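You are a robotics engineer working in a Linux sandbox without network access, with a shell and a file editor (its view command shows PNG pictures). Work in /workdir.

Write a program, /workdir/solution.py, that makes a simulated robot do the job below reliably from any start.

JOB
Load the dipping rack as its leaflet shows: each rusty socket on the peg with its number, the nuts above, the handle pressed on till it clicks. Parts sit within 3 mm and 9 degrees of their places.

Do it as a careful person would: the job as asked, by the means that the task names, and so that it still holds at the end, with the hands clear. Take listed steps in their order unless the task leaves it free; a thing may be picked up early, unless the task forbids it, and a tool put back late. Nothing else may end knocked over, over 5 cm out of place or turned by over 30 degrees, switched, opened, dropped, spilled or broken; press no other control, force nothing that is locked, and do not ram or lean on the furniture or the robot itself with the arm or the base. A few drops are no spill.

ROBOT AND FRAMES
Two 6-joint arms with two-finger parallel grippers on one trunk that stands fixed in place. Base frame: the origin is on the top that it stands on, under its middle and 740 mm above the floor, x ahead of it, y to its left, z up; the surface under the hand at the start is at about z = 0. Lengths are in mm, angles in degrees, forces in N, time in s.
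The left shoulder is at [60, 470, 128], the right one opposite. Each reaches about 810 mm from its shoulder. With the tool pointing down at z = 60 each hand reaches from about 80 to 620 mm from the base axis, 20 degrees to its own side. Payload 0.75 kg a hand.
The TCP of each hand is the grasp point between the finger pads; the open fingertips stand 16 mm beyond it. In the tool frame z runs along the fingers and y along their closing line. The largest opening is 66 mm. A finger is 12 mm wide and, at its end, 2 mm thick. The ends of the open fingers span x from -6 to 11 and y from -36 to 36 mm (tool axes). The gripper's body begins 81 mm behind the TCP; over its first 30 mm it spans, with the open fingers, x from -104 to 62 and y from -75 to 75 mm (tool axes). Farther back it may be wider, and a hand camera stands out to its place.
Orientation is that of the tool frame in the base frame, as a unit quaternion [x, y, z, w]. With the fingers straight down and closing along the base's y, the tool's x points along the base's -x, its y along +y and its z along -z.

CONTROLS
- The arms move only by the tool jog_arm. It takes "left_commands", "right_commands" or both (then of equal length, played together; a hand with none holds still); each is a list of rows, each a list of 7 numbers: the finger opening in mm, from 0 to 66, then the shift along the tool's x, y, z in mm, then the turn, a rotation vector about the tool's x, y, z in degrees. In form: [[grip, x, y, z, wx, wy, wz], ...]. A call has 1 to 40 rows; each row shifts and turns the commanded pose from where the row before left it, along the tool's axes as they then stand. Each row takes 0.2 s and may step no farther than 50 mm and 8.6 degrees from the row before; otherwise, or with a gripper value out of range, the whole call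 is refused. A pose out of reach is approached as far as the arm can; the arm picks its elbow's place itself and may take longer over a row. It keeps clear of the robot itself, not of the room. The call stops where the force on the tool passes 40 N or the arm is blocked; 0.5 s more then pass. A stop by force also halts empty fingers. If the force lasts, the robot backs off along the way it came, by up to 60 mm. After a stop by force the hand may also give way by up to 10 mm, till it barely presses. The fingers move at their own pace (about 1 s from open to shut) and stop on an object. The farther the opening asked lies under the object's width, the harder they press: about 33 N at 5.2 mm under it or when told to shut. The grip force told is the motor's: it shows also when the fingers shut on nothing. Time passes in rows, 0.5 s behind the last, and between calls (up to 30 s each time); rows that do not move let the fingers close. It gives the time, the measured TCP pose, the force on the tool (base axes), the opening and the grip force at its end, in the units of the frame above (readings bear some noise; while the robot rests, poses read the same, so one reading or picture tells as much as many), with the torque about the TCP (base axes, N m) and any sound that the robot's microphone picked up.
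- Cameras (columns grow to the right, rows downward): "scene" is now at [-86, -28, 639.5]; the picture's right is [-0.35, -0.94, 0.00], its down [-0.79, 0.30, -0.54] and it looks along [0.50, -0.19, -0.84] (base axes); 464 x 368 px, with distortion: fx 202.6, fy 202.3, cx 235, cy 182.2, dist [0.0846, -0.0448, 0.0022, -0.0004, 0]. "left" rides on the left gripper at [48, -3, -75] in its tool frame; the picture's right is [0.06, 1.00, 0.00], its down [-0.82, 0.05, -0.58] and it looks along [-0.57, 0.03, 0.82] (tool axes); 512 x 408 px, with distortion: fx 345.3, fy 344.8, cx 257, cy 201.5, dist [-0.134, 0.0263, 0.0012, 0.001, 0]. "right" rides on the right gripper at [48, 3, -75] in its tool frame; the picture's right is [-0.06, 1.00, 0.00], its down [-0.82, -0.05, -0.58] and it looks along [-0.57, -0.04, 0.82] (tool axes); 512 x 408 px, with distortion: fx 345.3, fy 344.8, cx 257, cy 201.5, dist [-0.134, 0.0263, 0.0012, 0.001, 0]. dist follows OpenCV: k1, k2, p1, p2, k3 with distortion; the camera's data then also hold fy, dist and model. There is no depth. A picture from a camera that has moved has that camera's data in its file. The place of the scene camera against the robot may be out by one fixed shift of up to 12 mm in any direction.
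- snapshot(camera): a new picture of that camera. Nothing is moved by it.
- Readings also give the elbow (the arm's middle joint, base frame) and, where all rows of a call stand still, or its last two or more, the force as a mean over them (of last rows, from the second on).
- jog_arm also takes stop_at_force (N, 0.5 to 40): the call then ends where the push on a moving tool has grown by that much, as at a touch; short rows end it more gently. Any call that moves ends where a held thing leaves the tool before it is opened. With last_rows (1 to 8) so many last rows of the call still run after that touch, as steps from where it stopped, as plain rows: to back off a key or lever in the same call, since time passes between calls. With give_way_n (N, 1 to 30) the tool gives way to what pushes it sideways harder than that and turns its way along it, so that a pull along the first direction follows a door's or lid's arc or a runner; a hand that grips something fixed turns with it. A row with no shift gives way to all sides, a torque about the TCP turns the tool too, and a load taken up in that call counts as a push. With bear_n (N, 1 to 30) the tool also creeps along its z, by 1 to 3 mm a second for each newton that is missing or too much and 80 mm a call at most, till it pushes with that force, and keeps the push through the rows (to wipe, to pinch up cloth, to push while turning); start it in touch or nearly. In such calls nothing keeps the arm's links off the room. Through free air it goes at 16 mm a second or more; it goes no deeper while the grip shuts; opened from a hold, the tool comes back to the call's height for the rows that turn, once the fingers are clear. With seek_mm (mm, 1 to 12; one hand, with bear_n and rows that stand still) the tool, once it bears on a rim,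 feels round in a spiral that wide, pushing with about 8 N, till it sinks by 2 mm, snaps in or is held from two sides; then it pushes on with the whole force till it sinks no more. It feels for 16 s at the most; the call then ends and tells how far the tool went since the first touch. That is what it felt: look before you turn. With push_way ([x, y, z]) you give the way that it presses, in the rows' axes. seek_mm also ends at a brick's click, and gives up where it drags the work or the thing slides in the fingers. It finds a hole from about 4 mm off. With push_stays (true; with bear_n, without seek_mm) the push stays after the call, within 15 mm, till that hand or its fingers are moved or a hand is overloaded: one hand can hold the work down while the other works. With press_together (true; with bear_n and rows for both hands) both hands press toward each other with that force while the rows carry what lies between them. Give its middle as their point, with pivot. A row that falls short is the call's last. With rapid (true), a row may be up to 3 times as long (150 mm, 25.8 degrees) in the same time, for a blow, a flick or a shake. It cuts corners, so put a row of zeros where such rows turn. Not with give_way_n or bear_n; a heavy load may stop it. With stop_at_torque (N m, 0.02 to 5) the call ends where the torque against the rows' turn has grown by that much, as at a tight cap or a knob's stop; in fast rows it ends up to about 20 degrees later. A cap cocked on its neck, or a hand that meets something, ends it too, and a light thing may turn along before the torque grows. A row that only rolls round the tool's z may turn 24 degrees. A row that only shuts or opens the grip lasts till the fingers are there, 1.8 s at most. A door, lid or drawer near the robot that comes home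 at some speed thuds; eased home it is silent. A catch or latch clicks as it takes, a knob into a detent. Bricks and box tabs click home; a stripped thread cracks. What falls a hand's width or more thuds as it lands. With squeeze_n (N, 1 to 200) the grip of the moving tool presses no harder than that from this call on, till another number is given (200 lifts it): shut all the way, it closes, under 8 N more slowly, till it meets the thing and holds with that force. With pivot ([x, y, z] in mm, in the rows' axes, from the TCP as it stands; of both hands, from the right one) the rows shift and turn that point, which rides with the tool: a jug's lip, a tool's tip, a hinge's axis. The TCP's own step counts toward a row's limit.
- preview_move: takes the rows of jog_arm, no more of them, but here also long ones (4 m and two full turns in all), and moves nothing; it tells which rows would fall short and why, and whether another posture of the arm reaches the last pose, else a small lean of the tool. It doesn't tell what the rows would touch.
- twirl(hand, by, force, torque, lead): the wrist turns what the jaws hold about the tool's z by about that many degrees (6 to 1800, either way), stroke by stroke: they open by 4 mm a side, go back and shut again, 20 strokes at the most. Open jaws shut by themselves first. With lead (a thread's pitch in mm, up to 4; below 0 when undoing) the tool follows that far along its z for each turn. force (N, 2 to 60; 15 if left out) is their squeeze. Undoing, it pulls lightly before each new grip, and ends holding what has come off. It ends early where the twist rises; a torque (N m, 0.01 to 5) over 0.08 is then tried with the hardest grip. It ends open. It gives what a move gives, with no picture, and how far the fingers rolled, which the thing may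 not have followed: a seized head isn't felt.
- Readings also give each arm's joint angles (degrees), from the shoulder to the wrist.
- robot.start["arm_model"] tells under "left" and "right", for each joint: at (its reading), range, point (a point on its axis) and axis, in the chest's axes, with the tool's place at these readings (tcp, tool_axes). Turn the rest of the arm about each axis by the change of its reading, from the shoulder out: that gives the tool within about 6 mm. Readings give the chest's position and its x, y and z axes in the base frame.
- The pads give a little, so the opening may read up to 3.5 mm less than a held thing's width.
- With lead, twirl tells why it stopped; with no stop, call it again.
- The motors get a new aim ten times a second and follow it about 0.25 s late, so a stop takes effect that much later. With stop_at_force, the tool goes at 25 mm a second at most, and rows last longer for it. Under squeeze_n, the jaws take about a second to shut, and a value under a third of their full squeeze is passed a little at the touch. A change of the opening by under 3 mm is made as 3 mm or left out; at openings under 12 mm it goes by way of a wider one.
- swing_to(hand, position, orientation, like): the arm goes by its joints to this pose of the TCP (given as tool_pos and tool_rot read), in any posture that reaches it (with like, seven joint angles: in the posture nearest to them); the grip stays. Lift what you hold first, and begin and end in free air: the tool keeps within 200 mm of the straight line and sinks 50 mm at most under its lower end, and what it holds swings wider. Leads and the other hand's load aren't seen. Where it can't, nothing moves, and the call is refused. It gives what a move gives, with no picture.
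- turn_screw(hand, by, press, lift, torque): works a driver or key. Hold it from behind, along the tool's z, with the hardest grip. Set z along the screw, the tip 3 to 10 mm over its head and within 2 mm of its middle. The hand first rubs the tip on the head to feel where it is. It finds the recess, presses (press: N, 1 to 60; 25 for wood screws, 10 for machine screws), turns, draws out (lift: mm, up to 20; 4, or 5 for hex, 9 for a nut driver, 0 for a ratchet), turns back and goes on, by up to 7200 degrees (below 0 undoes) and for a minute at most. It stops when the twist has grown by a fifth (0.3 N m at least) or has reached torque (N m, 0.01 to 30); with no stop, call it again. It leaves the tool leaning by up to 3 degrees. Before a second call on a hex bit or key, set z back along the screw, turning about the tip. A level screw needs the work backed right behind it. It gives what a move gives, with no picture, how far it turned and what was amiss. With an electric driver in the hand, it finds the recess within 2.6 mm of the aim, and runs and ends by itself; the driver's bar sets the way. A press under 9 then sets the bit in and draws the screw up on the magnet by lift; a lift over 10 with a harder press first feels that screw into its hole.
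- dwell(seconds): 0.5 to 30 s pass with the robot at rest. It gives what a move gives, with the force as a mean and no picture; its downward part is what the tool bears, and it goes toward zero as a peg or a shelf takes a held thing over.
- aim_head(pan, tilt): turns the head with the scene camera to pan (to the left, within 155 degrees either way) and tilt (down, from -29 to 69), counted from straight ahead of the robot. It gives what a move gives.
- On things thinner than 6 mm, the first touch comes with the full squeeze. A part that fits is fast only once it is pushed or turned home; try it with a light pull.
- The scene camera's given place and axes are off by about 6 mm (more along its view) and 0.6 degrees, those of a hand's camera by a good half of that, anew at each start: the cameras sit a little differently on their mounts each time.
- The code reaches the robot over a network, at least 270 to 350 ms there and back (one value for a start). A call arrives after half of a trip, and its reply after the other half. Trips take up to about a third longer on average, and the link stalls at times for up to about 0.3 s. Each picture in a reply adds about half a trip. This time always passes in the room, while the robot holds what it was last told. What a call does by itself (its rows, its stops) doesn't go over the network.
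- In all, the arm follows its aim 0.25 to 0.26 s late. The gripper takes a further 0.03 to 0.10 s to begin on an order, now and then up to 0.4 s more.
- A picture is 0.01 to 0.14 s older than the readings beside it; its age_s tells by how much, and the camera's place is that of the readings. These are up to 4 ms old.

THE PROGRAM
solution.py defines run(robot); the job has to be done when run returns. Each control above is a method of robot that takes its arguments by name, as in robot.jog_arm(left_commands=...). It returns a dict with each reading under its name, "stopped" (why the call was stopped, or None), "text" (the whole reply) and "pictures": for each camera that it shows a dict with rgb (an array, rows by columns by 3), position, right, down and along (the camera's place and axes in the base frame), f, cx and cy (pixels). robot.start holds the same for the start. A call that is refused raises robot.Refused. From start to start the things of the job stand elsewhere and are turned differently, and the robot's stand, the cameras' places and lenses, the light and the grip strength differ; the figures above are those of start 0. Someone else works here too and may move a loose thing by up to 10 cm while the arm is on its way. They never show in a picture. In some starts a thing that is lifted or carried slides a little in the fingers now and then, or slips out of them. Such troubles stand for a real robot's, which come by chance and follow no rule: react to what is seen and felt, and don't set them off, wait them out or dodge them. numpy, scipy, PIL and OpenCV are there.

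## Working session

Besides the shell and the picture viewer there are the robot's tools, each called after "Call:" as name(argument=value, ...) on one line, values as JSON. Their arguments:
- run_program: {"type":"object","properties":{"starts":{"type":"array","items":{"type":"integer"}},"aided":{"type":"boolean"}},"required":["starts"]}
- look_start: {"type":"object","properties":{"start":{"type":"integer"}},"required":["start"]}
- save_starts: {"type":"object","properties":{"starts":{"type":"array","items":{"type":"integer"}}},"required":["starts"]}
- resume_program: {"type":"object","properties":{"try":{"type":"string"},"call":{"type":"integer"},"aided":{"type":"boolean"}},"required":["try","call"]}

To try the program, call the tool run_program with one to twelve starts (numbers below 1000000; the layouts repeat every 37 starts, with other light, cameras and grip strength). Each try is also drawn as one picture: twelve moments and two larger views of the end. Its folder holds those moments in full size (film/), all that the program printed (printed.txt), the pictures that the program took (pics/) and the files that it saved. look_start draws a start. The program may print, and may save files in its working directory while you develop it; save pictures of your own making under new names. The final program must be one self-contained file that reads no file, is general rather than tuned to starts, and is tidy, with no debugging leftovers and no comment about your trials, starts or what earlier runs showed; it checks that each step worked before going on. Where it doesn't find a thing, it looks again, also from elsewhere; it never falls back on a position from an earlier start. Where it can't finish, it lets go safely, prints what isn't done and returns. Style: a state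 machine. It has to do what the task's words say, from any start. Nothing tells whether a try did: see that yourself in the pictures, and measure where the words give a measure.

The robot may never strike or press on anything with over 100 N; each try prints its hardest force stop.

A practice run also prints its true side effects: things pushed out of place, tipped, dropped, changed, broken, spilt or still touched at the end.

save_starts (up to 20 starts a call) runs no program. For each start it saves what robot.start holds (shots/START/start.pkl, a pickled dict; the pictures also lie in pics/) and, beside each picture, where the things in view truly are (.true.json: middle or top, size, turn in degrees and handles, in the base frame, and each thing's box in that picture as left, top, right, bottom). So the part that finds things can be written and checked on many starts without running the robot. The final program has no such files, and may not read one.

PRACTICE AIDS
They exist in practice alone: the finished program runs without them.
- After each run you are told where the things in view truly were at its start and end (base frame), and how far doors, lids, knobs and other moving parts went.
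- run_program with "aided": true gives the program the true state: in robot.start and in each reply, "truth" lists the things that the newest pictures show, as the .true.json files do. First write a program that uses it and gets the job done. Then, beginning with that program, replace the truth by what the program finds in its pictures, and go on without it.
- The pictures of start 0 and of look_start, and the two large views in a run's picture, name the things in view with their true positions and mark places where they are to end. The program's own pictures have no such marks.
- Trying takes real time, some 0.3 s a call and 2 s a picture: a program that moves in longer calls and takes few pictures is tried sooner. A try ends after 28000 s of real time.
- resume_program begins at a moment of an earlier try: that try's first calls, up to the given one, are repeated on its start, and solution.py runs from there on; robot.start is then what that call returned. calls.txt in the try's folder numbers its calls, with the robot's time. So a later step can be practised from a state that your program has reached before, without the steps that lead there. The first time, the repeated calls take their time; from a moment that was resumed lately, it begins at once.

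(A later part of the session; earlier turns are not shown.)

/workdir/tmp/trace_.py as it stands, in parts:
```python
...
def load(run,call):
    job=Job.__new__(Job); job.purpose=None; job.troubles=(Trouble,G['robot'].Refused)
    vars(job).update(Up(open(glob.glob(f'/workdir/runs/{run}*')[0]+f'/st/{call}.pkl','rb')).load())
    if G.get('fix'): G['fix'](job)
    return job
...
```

Call:
run_program(starts=[43,100,101,102,103,104,105,106,107,108,109,110])

```text
start 43: the program ran to its end; ended at 1139 s after 875 calls; force stops 0; side effects: none; picture: runs/033_start43/film.png
truly, at the start (base frame, mm): rusty size twelve socket middle [420.0, -84.0, 13.0], turned 124.0 degrees; rusty size fourteen socket middle [72.0, -237.0, 14.0], turned 125.0 degrees; rusty size seventeen socket middle [163.0, -4.0, 15.0], turned -161.0 degrees; rusty size nineteen socket middle [131.0, -134.0, 16.0], turned -90.0 degrees; rusty size twenty-two socket middle [449.0, -278.0, 17.0], turned 4.0 degrees; rusty size twenty-four socket middle [212.0, 90.0, 18.0], turned 75.0 degrees; long grey tube middle [322.0, 50.0, 22.0], turned 153.0 degrees; blue peg deck middle [348.0, -407.0, 13.0], turned -89.0 degrees; big rusty nut middle [222.0, -555.0, 7.0], turned 119.0 degrees; big rusty nut middle [222.0, -463.0, 7.0], turned -88.0 degrees; big rusty nut middle [528.0, -432.0, 7.0], turned -36.0 degrees; big rusty nut middle [226.0, 4.0, 7.0], turned 172.0 degrees; big rusty nut middle [404.0, -511.0, 7.0], turned 166.0 degrees; big rusty nut middle [479.0, -188.0, 7.0], turned 172.0 degrees; short black collar middle [339.0, -52.0, 7.0], turned -85.0 degrees; orange lifting handle middle [419.0, 73.0, 12.0], turned -16.0 degrees
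truly, at the end (base frame, mm): rusty size fourteen socket middle [278.0, -176.0, 25.0], turned -120.0 degrees; rusty size seventeen socket middle [278.0, -225.0, 26.0], turned 120.0 degrees; rusty size nineteen socket middle [320.0, -249.0, 27.0], turned -90.0 degrees; rusty size twenty-two socket middle [362.0, -224.0, 28.0], turned 60.0 degrees; rusty size twenty-four socket middle [361.0, -176.0, 29.0], turned -150.0 degrees; blue peg deck middle [320.0, -200.0, 68.0], turned -28.0 degrees; big rusty nut middle [363.0, -222.0, 67.0], turned -29.0 degrees; big rusty nut middle [278.0, -177.0, 67.0], turned -88.0 degrees; big rusty nut middle [279.0, -226.0, 67.0], turned 32.0 degrees; big rusty nut middle [318.0, -152.0, 67.0], turned 31.0 degrees; big rusty nut middle [321.0, -249.0, 67.0], turned -87.0 degrees; big rusty nut middle [361.0, -175.0, 67.0], turned -87.0 degrees; short black collar middle [319.0, -201.0, 87.0], turned -104.0 degrees; orange lifting handle middle [320.0, -200.0, 111.0], turned 91.0 degrees; short silver collar middle [343.0, 395.0, 6.0], turned -90.0 degrees; short silver collar middle [343.0, 340.0, 6.0], turned -90.0 degrees
The rack is loaded.

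start 100: the program ran to its end; ended at 1577 s after 1026 calls; force stops 0; side effects: none; picture: runs/033_start100/film.png
truly, at the start (base frame, mm): rusty size twelve socket middle [442.0, -142.0, 13.0], turned 173.0 degrees; rusty size fourteen socket middle [185.0, -33.0, 14.0], turned 51.0 degrees; rusty size seventeen socket middle [267.0, 300.0, 15.0], turned -39.0 degrees; rusty size nineteen socket middle [406.0, 137.0, 16.0], turned 79.0 degrees; rusty size twenty-two socket middle [404.0, 86.0, 17.0], turned 13.0 degrees; rusty size twenty-four socket middle [302.0, 168.0, 18.0], turned 87.0 degrees; long grey tube middle [241.0, 68.0, 22.0], turned 134.0 degrees; blue peg deck middle [444.0, -290.0, 13.0], turned -91.0 degrees; big rusty nut middle [239.0, -326.0, 7.0], turned -108.0 degrees; big rusty nut middle [183.0, -136.0, 7.0], turned -174.0 degrees; big rusty nut middle [252.0, -375.0, 7.0], turned -10.0 degrees; big rusty nut middle [421.0, 13.0, 7.0], turned -22.0 degrees; big rusty nut middle [203.0, -217.0, 7.0], turned -69.0 degrees; big rusty nut middle [141.0, -341.0, 7.0], turned -10.0 degrees; short black collar middle [454.0, 161.0, 7.0], turned -22.0 degrees; orange lifting handle middle [451.0, -82.0, 17.0], turned -95.0 degrees
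truly, at the end (base frame, mm): rusty size fourteen socket middle [279.0, -76.0, 25.0], turned -30.0 degrees; rusty size seventeen socket middle [279.0, -124.0, 26.0], turned -150.0 degrees; rusty size nineteen socket middle [320.0, -147.0, 27.0], turned 90.0 degrees; rusty size twenty-two socket middle [362.0, -124.0, 28.0], turned 60.0 degrees; blue peg deck middle [320.0, -100.0, 68.0], turned -91.0 degrees; big rusty nut middle [279.0, -123.0, 67.0], turned 29.0 degrees; big rusty nut middle [362.0, -76.0, 67.0], turned -91.0 degrees; big rusty nut middle [319.0, -147.0, 67.0], turned -152.0 degrees; big rusty nut middle [321.0, -51.0, 67.0], turned -151.0 degrees; big rusty nut middle [279.0, -75.0, 67.0], turned -151.0 degrees; short black collar middle [320.0, -100.0, 87.0], turned -85.0 degrees; orange lifting handle middle [320.0, -100.0, 111.0], turned -90.0 degrees; grey middle plate middle [405.0, 371.0, 16.0], turned -90.0 degrees; short silver collar middle [343.0, 440.0, 6.0], turned -90.0 degrees; wing nut middle [265.0, 359.0, 9.0], turned -90.0 degrees; wing nut middle [265.0, 427.0, 9.0], turned -90.0 degrees
Setback: the left arm stopped: stopped in row 8 (left hand): the held thing left the tool; the commanded pose is now the measured one
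Setback: the right arm stopped: stopped in row 4 (right hand): the held thing left the tool; the commanded pose is now the measured one
Setback: the socket 19 does not sit in its place
The rack is loaded.

start 101: the program ran to its end; ended at 1340 s after 1089 calls; force stops 0; side effects: none; picture: runs/033_start101/film.png
truly, at the start (base frame, mm): rusty size twelve socket middle [125.0, 63.0, 13.0], turned -38.0 degrees; rusty size fourteen socket middle [237.0, 31.0, 14.0], turned 90.0 degrees; rusty size seventeen socket middle [434.0, 113.0, 15.0], turned 20.0 degrees; rusty size nineteen socket middle [285.0, 21.0, 16.0], turned -21.0 degrees; rusty size twenty-two socket middle [337.0, 207.0, 17.0], turned 161.0 degrees; rusty size twenty-four socket middle [545.0, 190.0, 18.0], turned -118.0 degrees; long grey tube middle [219.0, 115.0, 22.0], turned 153.0 degrees; blue peg deck middle [419.0, -268.0, 13.0], turned -93.0 degrees; big rusty nut middle [288.0, -250.0, 7.0], turned -80.0 degrees; big rusty nut middle [503.0, -453.0, 7.0], turned 79.0 degrees; big rusty nut middle [419.0, -421.0, 7.0], turned 175.0 degrees; big rusty nut middle [477.0, -396.0, 7.0], turned 77.0 degrees; big rusty nut middle [130.0, -65.0, 7.0], turned 89.0 degrees; big rusty nut middle [176.0, -274.0, 7.0], turned -66.0 degrees; short black collar middle [331.0, 135.0, 7.0], turned -68.0 degrees; orange lifting handle middle [498.0, 33.0, 12.0], turned 92.0 degrees
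truly, at the end (base frame, mm): rusty size fourteen socket middle [278.0, -76.0, 25.0], turned -30.0 degrees; rusty size seventeen socket middle [279.0, -124.0, 26.0], turned -60.0 degrees; rusty size nineteen socket middle [320.0, -148.0, 27.0], turned -90.0 degrees; rusty size twenty-two socket middle [361.0, -124.0, 28.0], turned 150.0 degrees; blue peg deck middle [320.0, -100.0, 68.0], turned -88.0 degrees; big rusty nut middle [360.0, -73.0, 67.0], turned 32.0 degrees; big rusty nut middle [322.0, -147.0, 67.0], turned -89.0 degrees; big rusty nut middle [280.0, -125.0, 67.0], turned 153.0 degrees; big rusty nut middle [318.0, -51.0, 67.0], turned -27.0 degrees; big rusty nut middle [278.0, -77.0, 67.0], turned 92.0 degrees; orange lifting handle middle [320.0, -100.0, 111.0], turned 91.0 degrees; grey middle plate middle [405.0, 371.0, 16.0], turned -90.0 degrees; short silver collar middle [343.0, 440.0, 6.0], turned -90.0 degrees; wing nut middle [265.0, 359.0, 9.0], turned -90.0 degrees; wing nut middle [265.0, 427.0, 9.0], turned -90.0 degrees; batten rest middle [450.0, 383.0, 7.0], turned -90.0 degrees
Setback: the socket 17 is not where it was
Setback: the socket 17 is not where it was
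The rack is loaded.

start 102: the program ran to its end; ended at 1451 s after 1061 calls; force stops 0; side effects: none; picture: runs/033_start102/film.png
truly, at the start (base frame, mm): rusty size twelve socket middle [189.0, 68.0, 13.0], turned -20.0 degrees; rusty size fourteen socket middle [363.0, 80.0, 14.0], turned -52.0 degrees; rusty size seventeen socket middle [452.0, 75.0, 15.0], turned 38.0 degrees; rusty size nineteen socket middle [481.0, 12.0, 16.0], turned 170.0 degrees; rusty size twenty-two socket middle [426.0, 271.0, 17.0], turned -66.0 degrees; rusty size twenty-four socket middle [234.0, 168.0, 18.0], turned 153.0 degrees; long grey tube middle [142.0, 29.0, 22.0], turned 35.0 degrees; blue peg deck middle [414.0, -312.0, 13.0], turned -87.0 degrees; big rusty nut middle [440.0, -112.0, 7.0], turned 109.0 degrees; big rusty nut middle [364.0, -451.0, 7.0], turned -71.0 degrees; big rusty nut middle [202.0, -376.0, 7.0], turned 108.0 degrees; big rusty nut middle [191.0, -84.0, 7.0], turned 64.0 degrees; big rusty nut middle [281.0, -331.0, 7.0], turned -29.0 degrees; big rusty nut middle [246.0, -429.0, 7.0], turned 6.0 degrees; short black collar middle [301.0, 204.0, 7.0], turned 2.0 degrees; orange lifting handle middle [362.0, 144.0, 12.0], turned 172.0 degrees
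truly, at the end (base frame, mm): rusty size twelve socket middle [320.0, -51.0, 24.0], turned -178.0 degrees; rusty size fourteen socket middle [279.0, -76.0, 25.0], turned -119.0 degrees; rusty size seventeen socket middle [279.0, -124.0, 26.0], turned -60.0 degrees; rusty size nineteen socket middle [321.0, -147.0, 27.0], turned -89.0 degrees; rusty size twenty-two socket middle [363.0, -123.0, 28.0], turned -30.0 degrees; blue peg deck middle [321.0, -99.0, 68.0], turned -31.0 degrees; big rusty nut middle [363.0, -75.0, 67.0], turned -150.0 degrees; big rusty nut middle [279.0, -123.0, 67.0], turned 148.0 degrees; big rusty nut middle [321.0, -52.0, 67.0], turned -93.0 degrees; big rusty nut middle [279.0, -74.0, 67.0], turned -90.0 degrees; big rusty nut middle [320.0, -147.0, 67.0], turned 91.0 degrees; short black collar middle [321.0, -100.0, 87.0], turned -68.0 degrees; orange lifting handle middle [321.0, -99.0, 111.0], turned 91.0 degrees; grey middle plate middle [405.0, 370.0, 16.0], turned -90.0 degrees; short silver collar middle [343.0, 440.0, 6.0], turned -90.0 degrees; wing nut middle [265.0, 359.0, 9.0], turned -90.0 degrees
The rack is loaded.

start 103: the program ran to its end; ended at 1237 s after 923 calls; force stops 0; side effects: none; picture: runs/033_start103/film.png
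truly, at the start (base frame, mm): rusty size twelve socket middle [91.0, -92.0, 13.0], turned -178.0 degrees; rusty size fourteen socket middle [246.0, 56.0, 14.0], turned 94.0 degrees; rusty size seventeen socket middle [450.0, 72.0, 15.0], turned 69.0 degrees; rusty size nineteen socket middle [163.0, 35.0, 16.0], turned 141.0 degrees; rusty size twenty-two socket middle [377.0, 117.0, 17.0], turned -150.0 degrees; rusty size twenty-four socket middle [356.0, 53.0, 18.0], turned 13.0 degrees; long grey tube middle [280.0, 150.0, 22.0], turned 60.0 degrees; blue peg deck middle [431.0, -365.0, 13.0], turned -91.0 degrees; big rusty nut middle [166.0, -132.0, 7.0], turned -131.0 degrees; big rusty nut middle [172.0, -290.0, 7.0], turned -39.0 degrees; big rusty nut middle [253.0, -523.0, 7.0], turned 178.0 degrees; big rusty nut middle [183.0, -440.0, 7.0], turned -166.0 degrees; big rusty nut middle [308.0, -524.0, 7.0], turned 21.0 degrees; big rusty nut middle [207.0, -347.0, 7.0], turned -113.0 degrees; short black collar middle [452.0, 10.0, 7.0], turned 93.0 degrees; orange lifting handle middle [438.0, -64.0, 12.0], turned -11.0 degrees
truly, at the end (base frame, mm): rusty size twelve socket middle [320.0, -152.0, 24.0], turned 0.0 degrees; rusty size fourteen socket middle [278.0, -176.0, 25.0], turned -29.0 degrees; rusty size seventeen socket middle [279.0, -223.0, 26.0], turned -60.0 degrees; rusty size nineteen socket middle [320.0, -248.0, 27.0], turned 90.0 degrees; rusty size twenty-two socket middle [361.0, -224.0, 28.0], turned -121.0 degrees; long grey tube middle [320.0, -200.0, 33.0], turned -9.0 degrees; blue peg deck middle [320.0, -200.0, 68.0], turned -30.0 degrees; big rusty nut middle [278.0, -176.0, 67.0], turned 150.0 degrees; big rusty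 nut middle [361.0, -175.0, 67.0], turned -149.0 degrees; big rusty nut middle [361.0, -223.0, 67.0], turned 29.0 degrees; big rusty nut middle [278.0, -224.0, 67.0], turned -29.0 degrees; big rusty nut middle [320.0, -248.0, 67.0], turned 150.0 degrees; big rusty nut middle [320.0, -152.0, 67.0], turned 150.0 degrees; short black collar middle [320.0, -200.0, 87.0], turned 100.0 degrees; orange lifting handle middle [320.0, -200.0, 111.0], turned -91.0 degrees; short silver collar middle [343.0, 395.0, 6.0], turned -90.0 degrees
Setback: the fingers did not close on the nut
Setback: the nut is not where it was
The rack is loaded.

start 104: the program ran to its end; ended at 1250 s after 885 calls; force stops 0; side effects: none; picture: runs/033_start104/film.png
truly, at the start (base frame, mm): rusty size twelve socket middle [182.0, -20.0, 13.0], turned -85.0 degrees; rusty size fourteen socket middle [169.0, -232.0, 14.0], turned -108.0 degrees; rusty size seventeen socket middle [433.0, 18.0, 15.0], turned -113.0 degrees; rusty size nineteen socket middle [400.0, 108.0, 16.0], turned 178.0 degrees; rusty size twenty-two socket middle [438.0, 179.0, 17.0], turned 141.0 degrees; rusty size twenty-four socket middle [474.0, 78.0, 18.0], turned -150.0 degrees; long grey tube middle [287.0, 233.0, 22.0], turned -179.0 degrees; blue peg deck middle [440.0, -283.0, 13.0], turned -95.0 degrees; big rusty nut middle [387.0, -416.0, 7.0], turned 81.0 degrees; big rusty nut middle [286.0, -234.0, 7.0], turned 98.0 degrees; big rusty nut middle [379.0, -467.0, 7.0], turned 179.0 degrees; big rusty nut middle [113.0, -236.0, 7.0], turned 23.0 degrees; big rusty nut middle [255.0, -282.0, 7.0], turned -162.0 degrees; big rusty nut middle [312.0, -403.0, 7.0], turned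 -171.0 degrees; short black collar middle [298.0, 92.0, 7.0], turned 154.0 degrees; orange lifting handle middle [456.0, -40.0, 12.0], turned -172.0 degrees
truly, at the end (base frame, mm): rusty size twelve socket middle [320.0, -52.0, 24.0], turned -178.0 degrees; rusty size fourteen socket middle [278.0, -75.0, 25.0], turned 150.0 degrees; rusty size seventeen socket middle [279.0, -124.0, 26.0], turned -150.0 degrees; rusty size nineteen socket middle [320.0, -148.0, 27.0], turned 180.0 degrees; rusty size twenty-two socket middle [361.0, -124.0, 28.0], turned 150.0 degrees; rusty size twenty-four socket middle [362.0, -76.0, 29.0], turned -60.0 degrees; long grey tube middle [320.0, -100.0, 33.0], turned 161.0 degrees; blue peg deck middle [320.0, -100.0, 68.0], turned -91.0 degrees; big rusty nut middle [320.0, -147.0, 67.0], turned 149.0 degrees; big rusty nut middle [362.0, -77.0, 67.0], turned -150.0 degrees; big rusty nut middle [279.0, -75.0, 67.0], turned -30.0 degrees; big rusty nut middle [320.0, -51.0, 67.0], turned 89.0 degrees; big rusty nut middle [279.0, -123.0, 67.0], turned -151.0 degrees; short black collar middle [320.0, -100.0, 87.0], turned 148.0 degrees; orange lifting handle middle [320.0, -100.0, 111.0], turned -91.0 degrees; grey middle plate middle [405.0, 371.0, 16.0], turned -90.0 degrees
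Setback: the left arm stopped: stopped in row 7 (left hand): the held thing left the tool; the commanded pose is now the measured one
The rack is loaded.

start 105: the program ran to its end; ended at 1283 s after 997 calls; force stops 0; side effects: none; picture: runs/033_start105/film.png
truly, at the start (base frame, mm): rusty size twelve socket middle [371.0, 207.0, 13.0], turned 92.0 degrees; rusty size fourteen socket middle [256.0, -214.0, 14.0], turned 7.0 degrees; rusty size seventeen socket middle [446.0, -27.0, 15.0], turned 74.0 degrees; rusty size nineteen socket middle [185.0, -119.0, 16.0], turned 16.0 degrees; rusty size twenty-two socket middle [471.0, -88.0, 17.0], turned -57.0 degrees; rusty size twenty-four socket middle [471.0, 93.0, 18.0], turned -57.0 degrees; long grey tube middle [383.0, 69.0, 22.0], turned -127.0 degrees; blue peg deck middle [418.0, -283.0, 13.0], turned -84.0 degrees; big rusty nut middle [88.0, -45.0, 7.0], turned 1.0 degrees; big rusty nut middle [506.0, -429.0, 7.0], turned -9.0 degrees; big rusty nut middle [267.0, -319.0, 7.0], turned 152.0 degrees; big rusty nut middle [282.0, -479.0, 7.0], turned 113.0 degrees; big rusty nut middle [452.0, -159.0, 7.0], turned 11.0 degrees; big rusty nut middle [447.0, -400.0, 7.0], turned -140.0 degrees; short black collar middle [282.0, 208.0, 7.0], turned 87.0 degrees; orange lifting handle middle [266.0, 30.0, 12.0], turned -178.0 degrees
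truly, at the end (base frame, mm): rusty size twelve socket middle [320.0, -51.0, 24.0], turned -89.0 degrees; rusty size fourteen socket middle [279.0, -75.0, 25.0], turned -120.0 degrees; rusty size seventeen socket middle [279.0, -123.0, 26.0], turned 30.0 degrees; rusty size nineteen socket middle [320.0, -148.0, 27.0], turned -2.0 degrees; rusty size twenty-two socket middle [362.0, -123.0, 28.0], turned 60.0 degrees; rusty size twenty-four socket middle [362.0, -76.0, 29.0], turned 30.0 degrees; long grey tube middle [320.0, -99.0, 33.0], turned 25.0 degrees; blue peg deck middle [320.0, -99.0, 68.0], turned -30.0 degrees; big rusty nut middle [279.0, -76.0, 67.0], turned 30.0 degrees; big rusty nut middle [319.0, -147.0, 67.0], turned 90.0 degrees; big rusty nut middle [320.0, -51.0, 67.0], turned 30.0 degrees; big rusty nut middle [361.0, -124.0, 67.0], turned 90.0 degrees; big rusty nut middle [362.0, -76.0, 67.0], turned 149.0 degrees; big rusty nut middle [279.0, -123.0, 67.0], turned -87.0 degrees; orange lifting handle middle [320.0, -100.0, 111.0], turned 90.0 degrees; grey middle plate middle [405.0, 371.0, 16.0], turned -90.0 degrees
Setback: the hand did not get down to the tube
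The rack is loaded.

start 106: the program ran to its end; ended at 1251 s after 909 calls; force stops 0; side effects: none; picture: runs/033_start106/film.png
truly, at the start (base frame, mm): rusty size twelve socket middle [400.0, -62.0, 13.0], turned 58.0 degrees; rusty size fourteen socket middle [126.0, -149.0, 14.0], turned -107.0 degrees; rusty size seventeen socket middle [117.0, -31.0, 15.0], turned -168.0 degrees; rusty size nineteen socket middle [293.0, 128.0, 16.0], turned -80.0 degrees; rusty size twenty-two socket middle [387.0, -173.0, 17.0], turned -42.0 degrees; rusty size twenty-four socket middle [427.0, 100.0, 18.0], turned 89.0 degrees; long grey tube middle [233.0, 96.0, 22.0], turned 35.0 degrees; blue peg deck middle [391.0, -314.0, 13.0], turned -92.0 degrees; big rusty nut middle [422.0, -455.0, 7.0], turned 78.0 degrees; big rusty nut middle [213.0, -307.0, 7.0], turned -36.0 degrees; big rusty nut middle [172.0, -229.0, 7.0], turned -100.0 degrees; big rusty nut middle [313.0, -445.0, 7.0], turned 116.0 degrees; big rusty nut middle [41.0, -205.0, 7.0], turned -55.0 degrees; big rusty nut middle [439.0, -109.0, 7.0], turned -137.0 degrees; short black collar middle [452.0, 20.0, 7.0], turned 94.0 degrees; orange lifting handle middle [374.0, 227.0, 12.0], turned -21.0 degrees
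truly, at the end (base frame, mm): rusty size twelve socket middle [270.0, -53.0, 24.0], turned -90.0 degrees; rusty size fourteen socket middle [228.0, -76.0, 25.0], turned 150.0 degrees; blue peg deck middle [270.0, -101.0, 68.0], turned -89.0 degrees; big rusty nut middle [227.0, -78.0, 67.0], turned 151.0 degrees; big rusty nut middle [310.0, -75.0, 67.0], turned 32.0 degrees; big rusty nut middle [270.0, -148.0, 67.0], turned -149.0 degrees; big rusty nut middle [229.0, -125.0, 67.0], turned -89.0 degrees; big rusty nut middle [268.0, -53.0, 67.0], turned 92.0 degrees; orange lifting handle middle [270.0, -100.0, 111.0], turned -92.0 degrees; grey middle plate middle [355.0, 371.0, 16.0], turned -90.0 degrees; batten rest middle [400.0, 383.0, 7.0], turned -90.0 degrees; red cover plate middle [445.0, 383.0, 17.0], turned -90.0 degrees; short silver collar middle [293.0, 440.0, 6.0], turned -90.0 degrees; short silver collar middle [293.0, 495.0, 6.0], turned -90.0 degrees; wing nut middle [215.0, 359.0, 9.0], turned -90.0 degrees; wing nut middle [215.0, 427.0, 9.0], turned -90.0 degrees
Setback: the right arm stopped: it fell short
The rack is loaded.

start 107: the program ran to its end; ended at 1188 s after 940 calls; force stops 0; side effects: none; picture: runs/033_start107/film.png
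truly, at the start (base frame, mm): rusty size twelve socket middle [323.0, 26.0, 13.0], turned 170.0 degrees; rusty size fourteen socket middle [165.0, 31.0, 14.0], turned 69.0 degrees; rusty size seventeen socket middle [483.0, 51.0, 15.0], turned 24.0 degrees; rusty size nineteen socket middle [325.0, 273.0, 16.0], turned -99.0 degrees; rusty size twenty-two socket middle [125.0, -40.0, 17.0], turned 95.0 degrees; rusty size twenty-four socket middle [271.0, 44.0, 18.0], turned 69.0 degrees; long grey tube middle [233.0, 98.0, 22.0], turned -153.0 degrees; blue peg deck middle [501.0, -393.0, 13.0], turned -166.0 degrees; big rusty nut middle [298.0, -225.0, 7.0], turned -86.0 degrees; big rusty nut middle [354.0, -295.0, 7.0], turned -20.0 degrees; big rusty nut middle [280.0, -299.0, 7.0], turned -163.0 degrees; big rusty nut middle [478.0, -84.0, 7.0], turned -143.0 degrees; big rusty nut middle [230.0, -394.0, 7.0], turned 106.0 degrees; big rusty nut middle [175.0, -233.0, 7.0], turned 130.0 degrees; short black collar middle [447.0, -189.0, 7.0], turned 168.0 degrees; orange lifting handle middle [420.0, 33.0, 12.0], turned 27.0 degrees
truly, at the end (base frame, mm): rusty size nineteen socket middle [320.0, -148.0, 27.0], turned 180.0 degrees; rusty size twenty-two socket middle [362.0, -124.0, 28.0], turned 149.0 degrees; blue peg deck middle [320.0, -100.0, 68.0], turned -151.0 degrees; big rusty nut middle [361.0, -77.0, 67.0], turned 30.0 degrees; big rusty nut middle [277.0, -124.0, 67.0], turned 29.0 degrees; big rusty nut middle [318.0, -149.0, 67.0], turned -91.0 degrees; big rusty nut middle [320.0, -52.0, 67.0], turned 89.0 degrees; big rusty nut middle [278.0, -76.0, 67.0], turned 86.0 degrees; orange lifting handle middle [320.0, -100.0, 111.0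], turned -90.0 degrees; grey middle plate middle [405.0, 371.0, 16.0], turned -90.0 degrees; short silver collar middle [343.0, 440.0, 6.0], turned -90.0 degrees; wing nut middle [265.0, 359.0, 9.0], turned -90.0 degrees; wing nut middle [265.0, 427.0, 9.0], turned -90.0 degrees; batten rest middle [450.0, 383.0, 7.0], turned -90.0 degrees; short silver collar middle [343.0, 495.0, 6.0], turned -90.0 degrees; red cover plate middle [495.0, 383.0, 17.0], turned -90.0 degrees
The rack is loaded.

start 108: the program ran to its end; ended at 1402 s after 1125 calls; force stops 0; side effects: none; picture: runs/033_start108/film.png
truly, at the start (base frame, mm): rusty size twelve socket middle [272.0, 171.0, 13.0], turned -74.0 degrees; rusty size fourteen socket middle [421.0, 98.0, 14.0], turned 158.0 degrees; rusty size seventeen socket middle [177.0, 63.0, 15.0], turned -80.0 degrees; rusty size nineteen socket middle [490.0, 54.0, 16.0], turned 43.0 degrees; rusty size twenty-two socket middle [271.0, 69.0, 17.0], turned 116.0 degrees; rusty size twenty-four socket middle [363.0, 182.0, 18.0], turned -5.0 degrees; long grey tube middle [81.0, 146.0, 22.0], turned -174.0 degrees; blue peg deck middle [444.0, -268.0, 13.0], turned -88.0 degrees; big rusty nut middle [135.0, -315.0, 7.0], turned -53.0 degrees; big rusty nut middle [157.0, -126.0, 7.0], turned -178.0 degrees; big rusty nut middle [397.0, -401.0, 7.0], turned 23.0 degrees; big rusty nut middle [255.0, -384.0, 7.0], turned -72.0 degrees; big rusty nut middle [231.0, -249.0, 7.0], turned 122.0 degrees; big rusty nut middle [328.0, -238.0, 7.0], turned -155.0 degrees; short black collar middle [439.0, -47.0, 7.0], turned -102.0 degrees; orange lifting handle middle [159.0, -14.0, 12.0], turned -166.0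 degrees
truly, at the end (base frame, mm): rusty size twelve socket middle [320.0, -52.0, 24.0], turned 90.0 degrees; rusty size fourteen socket middle [279.0, -76.0, 25.0], turned 60.0 degrees; rusty size seventeen socket middle [279.0, -124.0, 26.0], turned -150.0 degrees; rusty size nineteen socket middle [320.0, -148.0, 27.0], turned 0.0 degrees; rusty size twenty-two socket middle [362.0, -124.0, 28.0], turned 149.0 degrees; long grey tube middle [320.0, -100.0, 33.0], turned 62.0 degrees; blue peg deck middle [320.0, -100.0, 68.0], turned -91.0 degrees; big rusty nut middle [278.0, -123.0, 67.0], turned -30.0 degrees; big rusty nut middle [320.0, -52.0, 67.0], turned 30.0 degrees; big rusty nut middle [319.0, -148.0, 67.0], turned 148.0 degrees; big rusty nut middle [279.0, -75.0, 67.0], turned 88.0 degrees; big rusty nut middle [362.0, -76.0, 67.0], turned -31.0 degrees; short black collar middle [320.0, -100.0, 87.0], turned -110.0 degrees; orange lifting handle middle [320.0, -100.0, 111.0], turned 90.0 degrees; grey middle plate middle [405.0, 371.0, 16.0], turned -90.0 degrees; short silver collar middle [343.0, 440.0, 6.0], turned -90.0 degrees
The rack is loaded.

start 109: the program ran to its end; ended at 1339 s after 1049 calls; force stops 0; side effects: none; picture: runs/033_start109/film.png
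truly, at the start (base frame, mm): rusty size twelve socket middle [114.0, 71.0, 13.0], turned 104.0 degrees; rusty size fourteen socket middle [178.0, -118.0, 14.0], turned 138.0 degrees; rusty size seventeen socket middle [475.0, 20.0, 15.0], turned 115.0 degrees; rusty size nineteen socket middle [285.0, 172.0, 16.0], turned -86.0 degrees; rusty size twenty-two socket middle [328.0, 107.0, 17.0], turned 111.0 degrees; rusty size twenty-four socket middle [380.0, 269.0, 18.0], turned -174.0 degrees; long grey tube middle [209.0, 75.0, 22.0], turned -89.0 degrees; blue peg deck middle [479.0, -465.0, 13.0], turned -47.0 degrees; big rusty nut middle [493.0, -198.0, 7.0], turned -6.0 degrees; big rusty nut middle [288.0, -235.0, 7.0], turned -161.0 degrees; big rusty nut middle [455.0, -277.0, 7.0], turned 87.0 degrees; big rusty nut middle [462.0, -336.0, 7.0], turned -11.0 degrees; big rusty nut middle [235.0, -483.0, 7.0], turned 180.0 degrees; big rusty nut middle [127.0, -183.0, 7.0], turned 144.0 degrees; short black collar middle [333.0, 51.0, 7.0], turned 8.0 degrees; orange lifting handle middle [425.0, 123.0, 12.0], turned -137.0 degrees
truly, at the end (base frame, mm): rusty size twelve socket middle [317.0, -54.0, 24.0], turned -89.0 degrees; rusty size fourteen socket middle [275.0, -79.0, 25.0], turned 61.0 degrees; rusty size seventeen socket middle [276.0, -128.0, 26.0], turned 31.0 degrees; rusty size nineteen socket middle [318.0, -150.0, 27.0], turned -89.0 degrees; rusty size twenty-two socket middle [359.0, -126.0, 28.0], turned 150.0 degrees; blue peg deck middle [317.0, -103.0, 68.0], turned 33.0 degrees; big rusty nut middle [315.0, -55.0, 67.0], turned -148.0 degrees; big rusty nut middle [358.0, -76.0, 67.0], turned -27.0 degrees; big rusty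 nut middle [278.0, -130.0, 67.0], turned 154.0 degrees; big rusty nut middle [321.0, -150.0, 67.0], turned 94.0 degrees; big rusty nut middle [274.0, -82.0, 67.0], turned 94.0 degrees; short black collar middle [317.0, -103.0, 87.0], turned 2.0 degrees; orange lifting handle middle [317.0, -103.0, 111.0], turned 92.0 degrees; grey middle plate middle [405.0, 371.0, 16.0], turned -90.0 degrees; short silver collar middle [343.0, 440.0, 6.0], turned -90.0 degrees; wing nut middle [265.0, 359.0, 9.0], turned -90.0 degrees
Setback: the socket 24 is not where it was
Setback: the socket 24 is not where it was
The rack is loaded.

start 110: the program ran to its end; ended at 1406 s after 1034 calls; force stops 0; side effects: none; picture: runs/033_start110/film.png
truly, at the start (base frame, mm): rusty size twelve socket middle [489.0, -34.0, 13.0], turned 58.0 degrees; rusty size fourteen socket middle [135.0, 69.0, 14.0], turned -128.0 degrees; rusty size seventeen socket middle [195.0, 204.0, 15.0], turned 169.0 degrees; rusty size nineteen socket middle [466.0, 154.0, 16.0], turned -89.0 degrees; rusty size twenty-two socket middle [448.0, 74.0, 17.0], turned -6.0 degrees; rusty size twenty-four socket middle [370.0, 82.0, 18.0], turned -52.0 degrees; long grey tube middle [337.0, 18.0, 22.0], turned 64.0 degrees; blue peg deck middle [553.0, -285.0, 13.0], turned -13.0 degrees; big rusty nut middle [469.0, 18.0, 7.0], turned 101.0 degrees; big rusty nut middle [218.0, -510.0, 7.0], turned 160.0 degrees; big rusty nut middle [264.0, -338.0, 7.0], turned 110.0 degrees; big rusty nut middle [125.0, -254.0, 7.0], turned -25.0 degrees; big rusty nut middle [372.0, -464.0, 7.0], turned -129.0 degrees; big rusty nut middle [152.0, -186.0, 7.0], turned -158.0 degrees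; short black collar middle [275.0, 109.0, 7.0], turned 70.0 degrees; orange lifting handle middle [278.0, 204.0, 12.0], turned 121.0 degrees
truly, at the end (base frame, mm): rusty size fourteen socket middle [278.0, -76.0, 25.0], turned 150.0 degrees; rusty size nineteen socket middle [320.0, -148.0, 27.0], turned -180.0 degrees; rusty size twenty-two socket middle [361.0, -124.0, 28.0], turned 60.0 degrees; blue peg deck middle [320.0, -100.0, 68.0], turned 30.0 degrees; big rusty nut middle [321.0, -51.0, 67.0], turned 149.0 degrees; big rusty nut middle [278.0, -76.0, 67.0], turned -28.0 degrees; big rusty nut middle [279.0, -123.0, 67.0], turned 90.0 degrees; big rusty nut middle [321.0, -147.0, 67.0], turned -31.0 degrees; big rusty nut middle [362.0, -76.0, 67.0], turned -30.0 degrees; orange lifting handle middle [320.0, -100.0, 111.0], turned 90.0 degrees; grey middle plate middle [405.0, 370.0, 16.0], turned -90.0 degrees; short silver collar middle [343.0, 440.0, 6.0], turned -90.0 degrees; wing nut middle [265.0, 359.0, 9.0], turned -90.0 degrees; wing nut middle [265.0, 427.0, 9.0], turned -90.0 degrees; batten rest middle [450.0, 383.0, 7.0], turned -90.0 degrees; short silver collar middle [343.0, 495.0, 6.0], turned -90.0 degrees
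Setback: the hand did not get down to the collar
The rack is loaded.
```

```bash
cd /workdir; ls runs/033_start109/film; ls tmp/*.png | head -40; python -c "
import json;d=json.load(open('shots/0/pics/000_scene.true.json'))
print(str(d)[:1500])"; ls runs | head -12
```

```text
00_0s.png
01_56s.png
02_95s.png
03_151s.png
04_209s.png
05_328s.png
06_460s.png
07_668s.png
08_784s.png
09_972s.png
10_1135s.png
11_1339s.png
tmp/m.png
tmp/m1.png
tmp/m2.png
{'time_s': 0.0, 'things': [{'name': 'rusty size twelve socket', 'centre': [260.0, 28.0, 13.0], 'size': [18.0, 18.0, 25.0], 'yaw': -160.0, 'tilt': 0, 'foot_top_z': [0.0, 25.0], 'box': [181, 202, 188, 210]}, {'name': 'rusty size fourteen socket', 'centre': [298.0, 119.0, 14.0], 'size': [20.0, 20.0, 27.0], 'yaw': 33.0, 'tilt': 0, 'foot_top_z': [0.0, 27.0], 'box': [152, 201, 160, 210]}, {'name': 'rusty size seventeen socket', 'centre': [493.0, 187.0, 15.0], 'size': [24.0, 24.0, 29.0], 'yaw': -98.0, 'tilt': 0, 'foot_top_z': [0.0, 29.0], 'box': [125, 164, 134, 173]}, {'name': 'rusty size nineteen socket', 'centre': [394.0, 39.0, 16.0], 'size': [26.0, 26.0, 31.0], 'yaw': 145.0, 'tilt': 0, 'foot_top_z': [0.0, 31.0], 'box': [169, 171, 178, 182]}, {'name': 'rusty size twenty-two socket', 'centre': [472.0, -40.0, 17.0], 'size': [30.0, 30.0, 33.0], 'yaw': -135.0, 'tilt': 0, 'foot_top_z': [0.0, 33.0], 'box': [184, 151, 193, 161]}, {'name': 'rusty size twenty-four socket', 'centre': [182.0, -134.0, 18.0], 'size': [33.0, 33.0, 36.0], 'yaw': -32.0, 'tilt': 0, 'foot_top_z': [0.0, 36.0], 'box': [231, 203, 242, 216]}, {'name': 'long grey tube', 'centre': [412.0, 140.0, 22.0], 'size': [22.0, 22.0, 44.0], 'yaw': -83.0, 'tilt': 0, 'foot_top_z': [0.0, 44.0], 'box': [139, 174, 149, 186]}, {'name': 'blue peg deck', 'centre': [440.0, -280.0, 13.0], 'size':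 [136.0, 136.0, 25.0], 'yaw': -90.0, 'tilt': 0, 'foot_top_z': [0.0, 25.0], 'box': [231, 135, 263, 161]}, {'name': 'big rusty nut', 'centre': [259.0,
002_start1
004_start0
005_start0
006_start0
006_start1
006_start2
007_start0
008_start0
008_start3
009_start0
009_start3
010_start3
```

View /workdir/runs/033_start109/film.png

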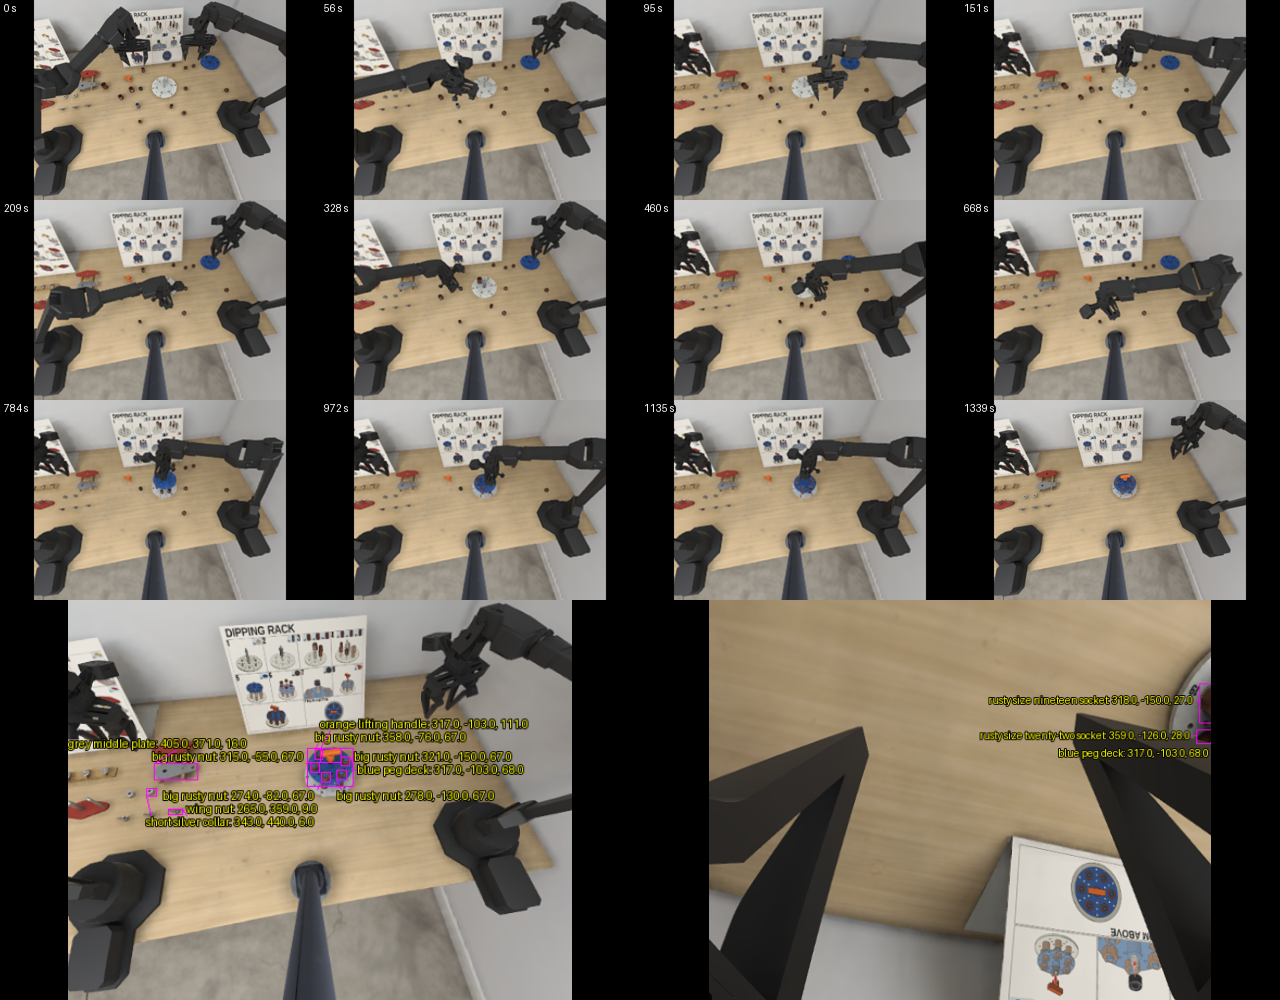

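```bash
cd /workdir; for d in runs/028_* runs/026_* runs/025_*; do t=$(grep -E "twist" $d/out.txt | awk '{printf "%s%s ",($3=="True"?"":"x"),$4}'); [ -n "$t" ] && echo ${d#runs/} $t; done; cat runs/033_start109/printed.txt | cut -c1-200; tail -3 runs/033_start109/calls.txt | cut -c1-200; ls runs/033_start109/pics | tail -6
```

```text
028_start15 -0.5
028_start47 2.1 -1.1
028_start48 6.6 1.5
028_start49 1.3
028_start50 5.1 -0.5
028_start51 -0.5
028_start52 -1.1
028_start53 0.7
028_start54 0.4
028_start55 -0.4
028_start56 2.8 -1.0
026_start38 1.2
026_start41 0.5
026_start44 2.7 2.7 0.5
026_start45 1.9
026_start46 -2.2 -1.1
025_start25 6.4 0.2
025_start26 2.0 -0.1
025_start28 2.0 -1.0
025_start29 3.8 -1.5
025_start30 6.1 -0.6
025_start31 3.6 4.5 -0.8
025_start32 1.5
025_start33 2.7 -0.3
025_start34 4.9 3.6 0.4
025_start35 2.6 -1.9
025_start36 5.3 1.2
Setback: the socket 24 is not where it was
Setback: the socket 24 is not where it was
The rack is loaded.
1047 1334.8 s jog_arm
1048 1335.1 s snapshot
1049 1339.0 s jog_arm
981_left.json
981_left.png
991_left.json
991_left.png
994_left.json
994_left.png
```

```bash
cd /workdir
ls runs/002_start1/pics runs/004_start0/pics runs/005_start0/pics | grep png | tr '\n' ' '; cat tmp/mont.py; python tmp/mont.py tmp/m.png 6 0.4 0 runs/004_start0/pics/*.png runs/005_start0/pics/*.png
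```

```text
000_left.png 000_right.png 000_scene.png 000_left.png 000_right.png 000_scene.png 003_right.png 006_right.png 008_right.png 010_right.png 013_right.png 017_right.png 019_right.png 022_right.png 024_scene.png 000_left.png 000_right.png 000_scene.png 007_right.png 012_right.png 017_right.png 023_left.png 029_left.png 034_left.png 039_left.png 043_left.png 045_left.png 048_left.png 050_left.png 053_left.png 057_right.png 059_right.png 062_right.png 064_right.png 067_right.png 069_right.png 072_right.png 074_right.png 077_right.png 079_right.png 082_right.png 084_right.png 087_right.png 089_right.png 091_right.png 094_right.png 096_right.png 099_right.png 101_right.png 103_right.png 106_right.png 108_right.png 110_right.png 113_right.png 115_right.png 117_right.png 120_right.png 122_right.png 124_right.png 127_right.png 129_right.png 131_right.png 134_right.png 136_right.png 138_right.png 140_right.png 143_right.png 145_right.png 147_right.png 149_right.png 153_right.png 155_right.png 157_right.png 160_right.png 162_right.png 164_right.png 166_right.png import sys,cv2,numpy as np
# usage: mont.py out cols scale rot files...
out,cols,sc,rot=sys.argv[1],int(sys.argv[2]),float(sys.argv[3]),int(sys.argv[4])
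ims=[]
for f in sys.argv[5:]:
    im=cv2.imread(f)
    if rot: im=im[::-1,::-1]
    im=cv2.resize(im,(int(512*sc),int(408*sc)),interpolation=cv2.INTER_CUBIC if sc>1 else cv2.INTER_AREA)
    cv2.putText(im,f.split('/')[-1][:-4],(3,14),0,0.5,(0,255,255),1)
    ims.append(im)
while len(ims)%cols: ims.append(np.zeros_like(ims[0]))
cv2.imwrite(out,np.vstack([np.hstack(ims[i:i+cols]) for i in range(0,len(ims),cols)]))
```

View /workdir/tmp/m.png

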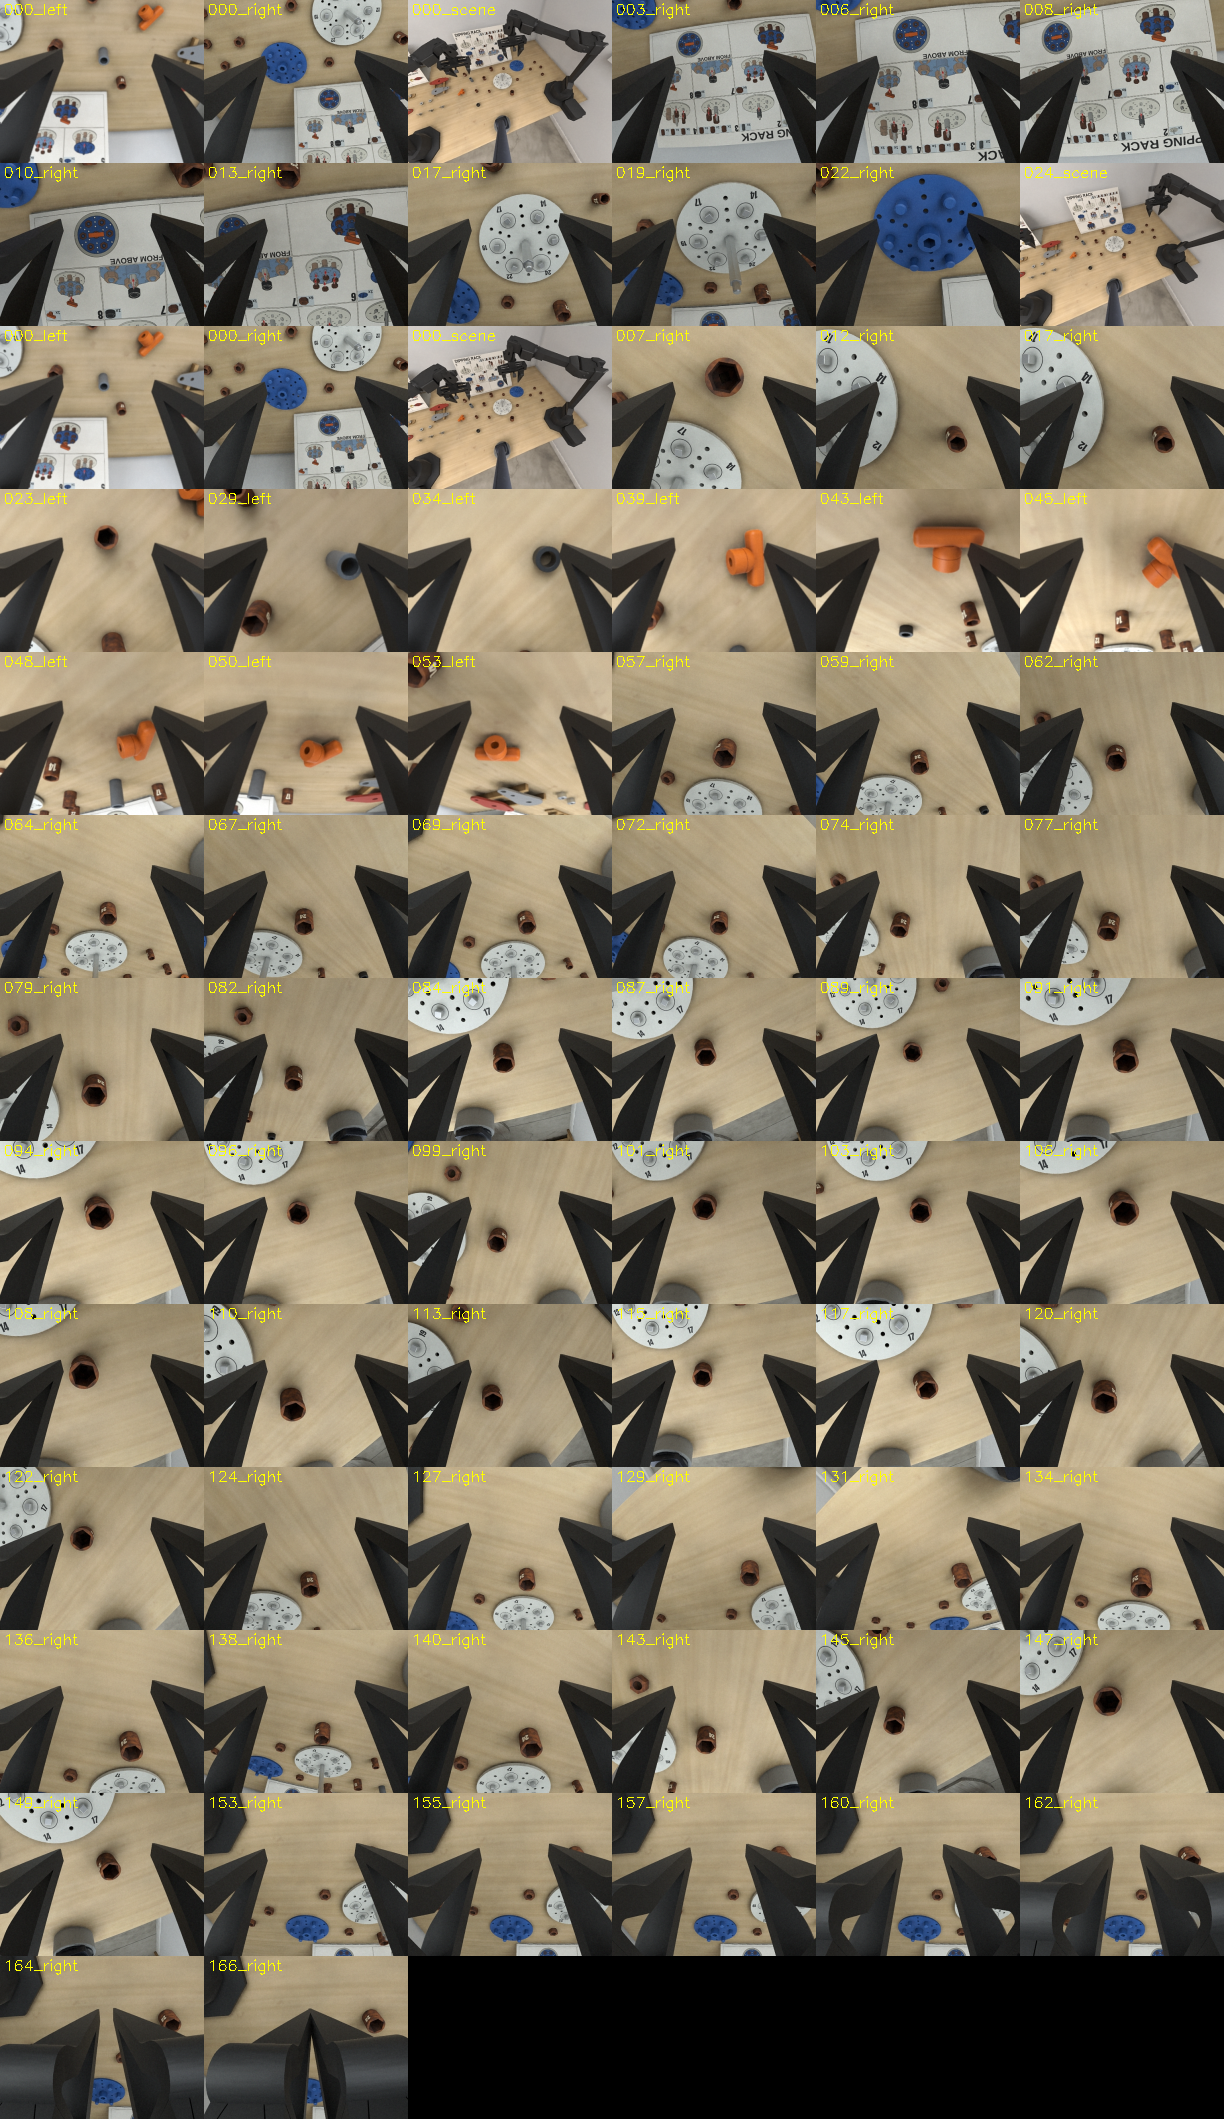

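```bash
cd /workdir; python - <<'E'
import cv2,numpy as np,json
ims=[]
for f,box in(('006',(110,240,330,400)),('008',(70,190,290,350))):
    im=cv2.imread(f'runs/004_start0/pics/{f}_right.png')[box[1]:box[3],box[0]:box[2]][::-1,::-1]
    ims.append(cv2.resize(im,None,fx=3,fy=3,interpolation=cv2.INTER_LANCZOS4))
    d=json.load(open(f'runs/004_start0/pics/{f}_right.json')); print({k:d[k] for k in('position','along','down')})
cv2.imwrite('tmp/m.png',np.hstack(ims))
E
sed -n 1,30p runs/004_start0/solution.py
```

```text
{'position': [378.4, -133.5, 240.7], 'along': [0.86, -0.044, -0.5083], 'down': [0.507, -0.0389, 0.8612]}
{'position': [372.8, -18.6, 257.1], 'along': [0.8755, -0.0251, -0.4827], 'down': [0.4806, -0.0595, 0.8749]}
import numpy as np, os, pickle
from scipy.spatial.transform import Rotation as Rot
def pose(r,h): return np.array(r[h+'_tool_pos']), Rot.from_quat(r[h+'_tool_rot'])
DOWN=Rot.from_quat([0,1,0,0])
def ori(yaw=0,pitch=0): return Rot.from_euler('z',yaw,degrees=True)*Rot.from_euler('y',-pitch,degrees=True)*DOWN
def rows(p,R,q,Q,g,step=30,ang=6):
    n=int(max(1,np.ceil(np.linalg.norm(q-p)/step),np.ceil(np.degrees((R.inv()*Q).magnitude())/ang)))
    w=(R.inv()*Q).as_rotvec()/n; out=[]
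    for i in range(n):
        Ri=R*Rot.from_rotvec(w*i)
        out.append([g,*Ri.inv().apply((q-p)/n),*np.degrees(w)])
    return [[float(x) for x in r] for r in out]
def run(robot):
    print(os.getcwd(), os.path.exists('/workdir/tmp'), [a for a in dir(robot) if a[0]!='_'])
    r=robot.start
    print(r.get('truth'))
    def go(h,q,Q,g=66):
        nonlocal r
        p,R=pose(r,h)
        r=robot.jog_arm(**{h+'_commands':rows(p,R,np.array(q,float),Q,g)})
        p,R=pose(r,h)
        print('GO',h,q,'->',p,np.round(np.degrees((Q.inv()*R).as_rotvec()),2),r['stopped'],list(r['pictures']),r[h+'_joint angles'],r[h+'_wrist_force'],r['clock'])
    go('left',[300,350,250],ori(0))
    print(r['text'])
    print(r.keys())
    go('right',[400,-80,260],ori(0,20))
    s=robot.snapshot(camera='right'); print(s['text'], s.keys())
    go('right',[450,-140,200],ori(0,25))
    s=robot.snapshot(camera='right')
    go('right',[450,-20,200],ori(0,25))
```

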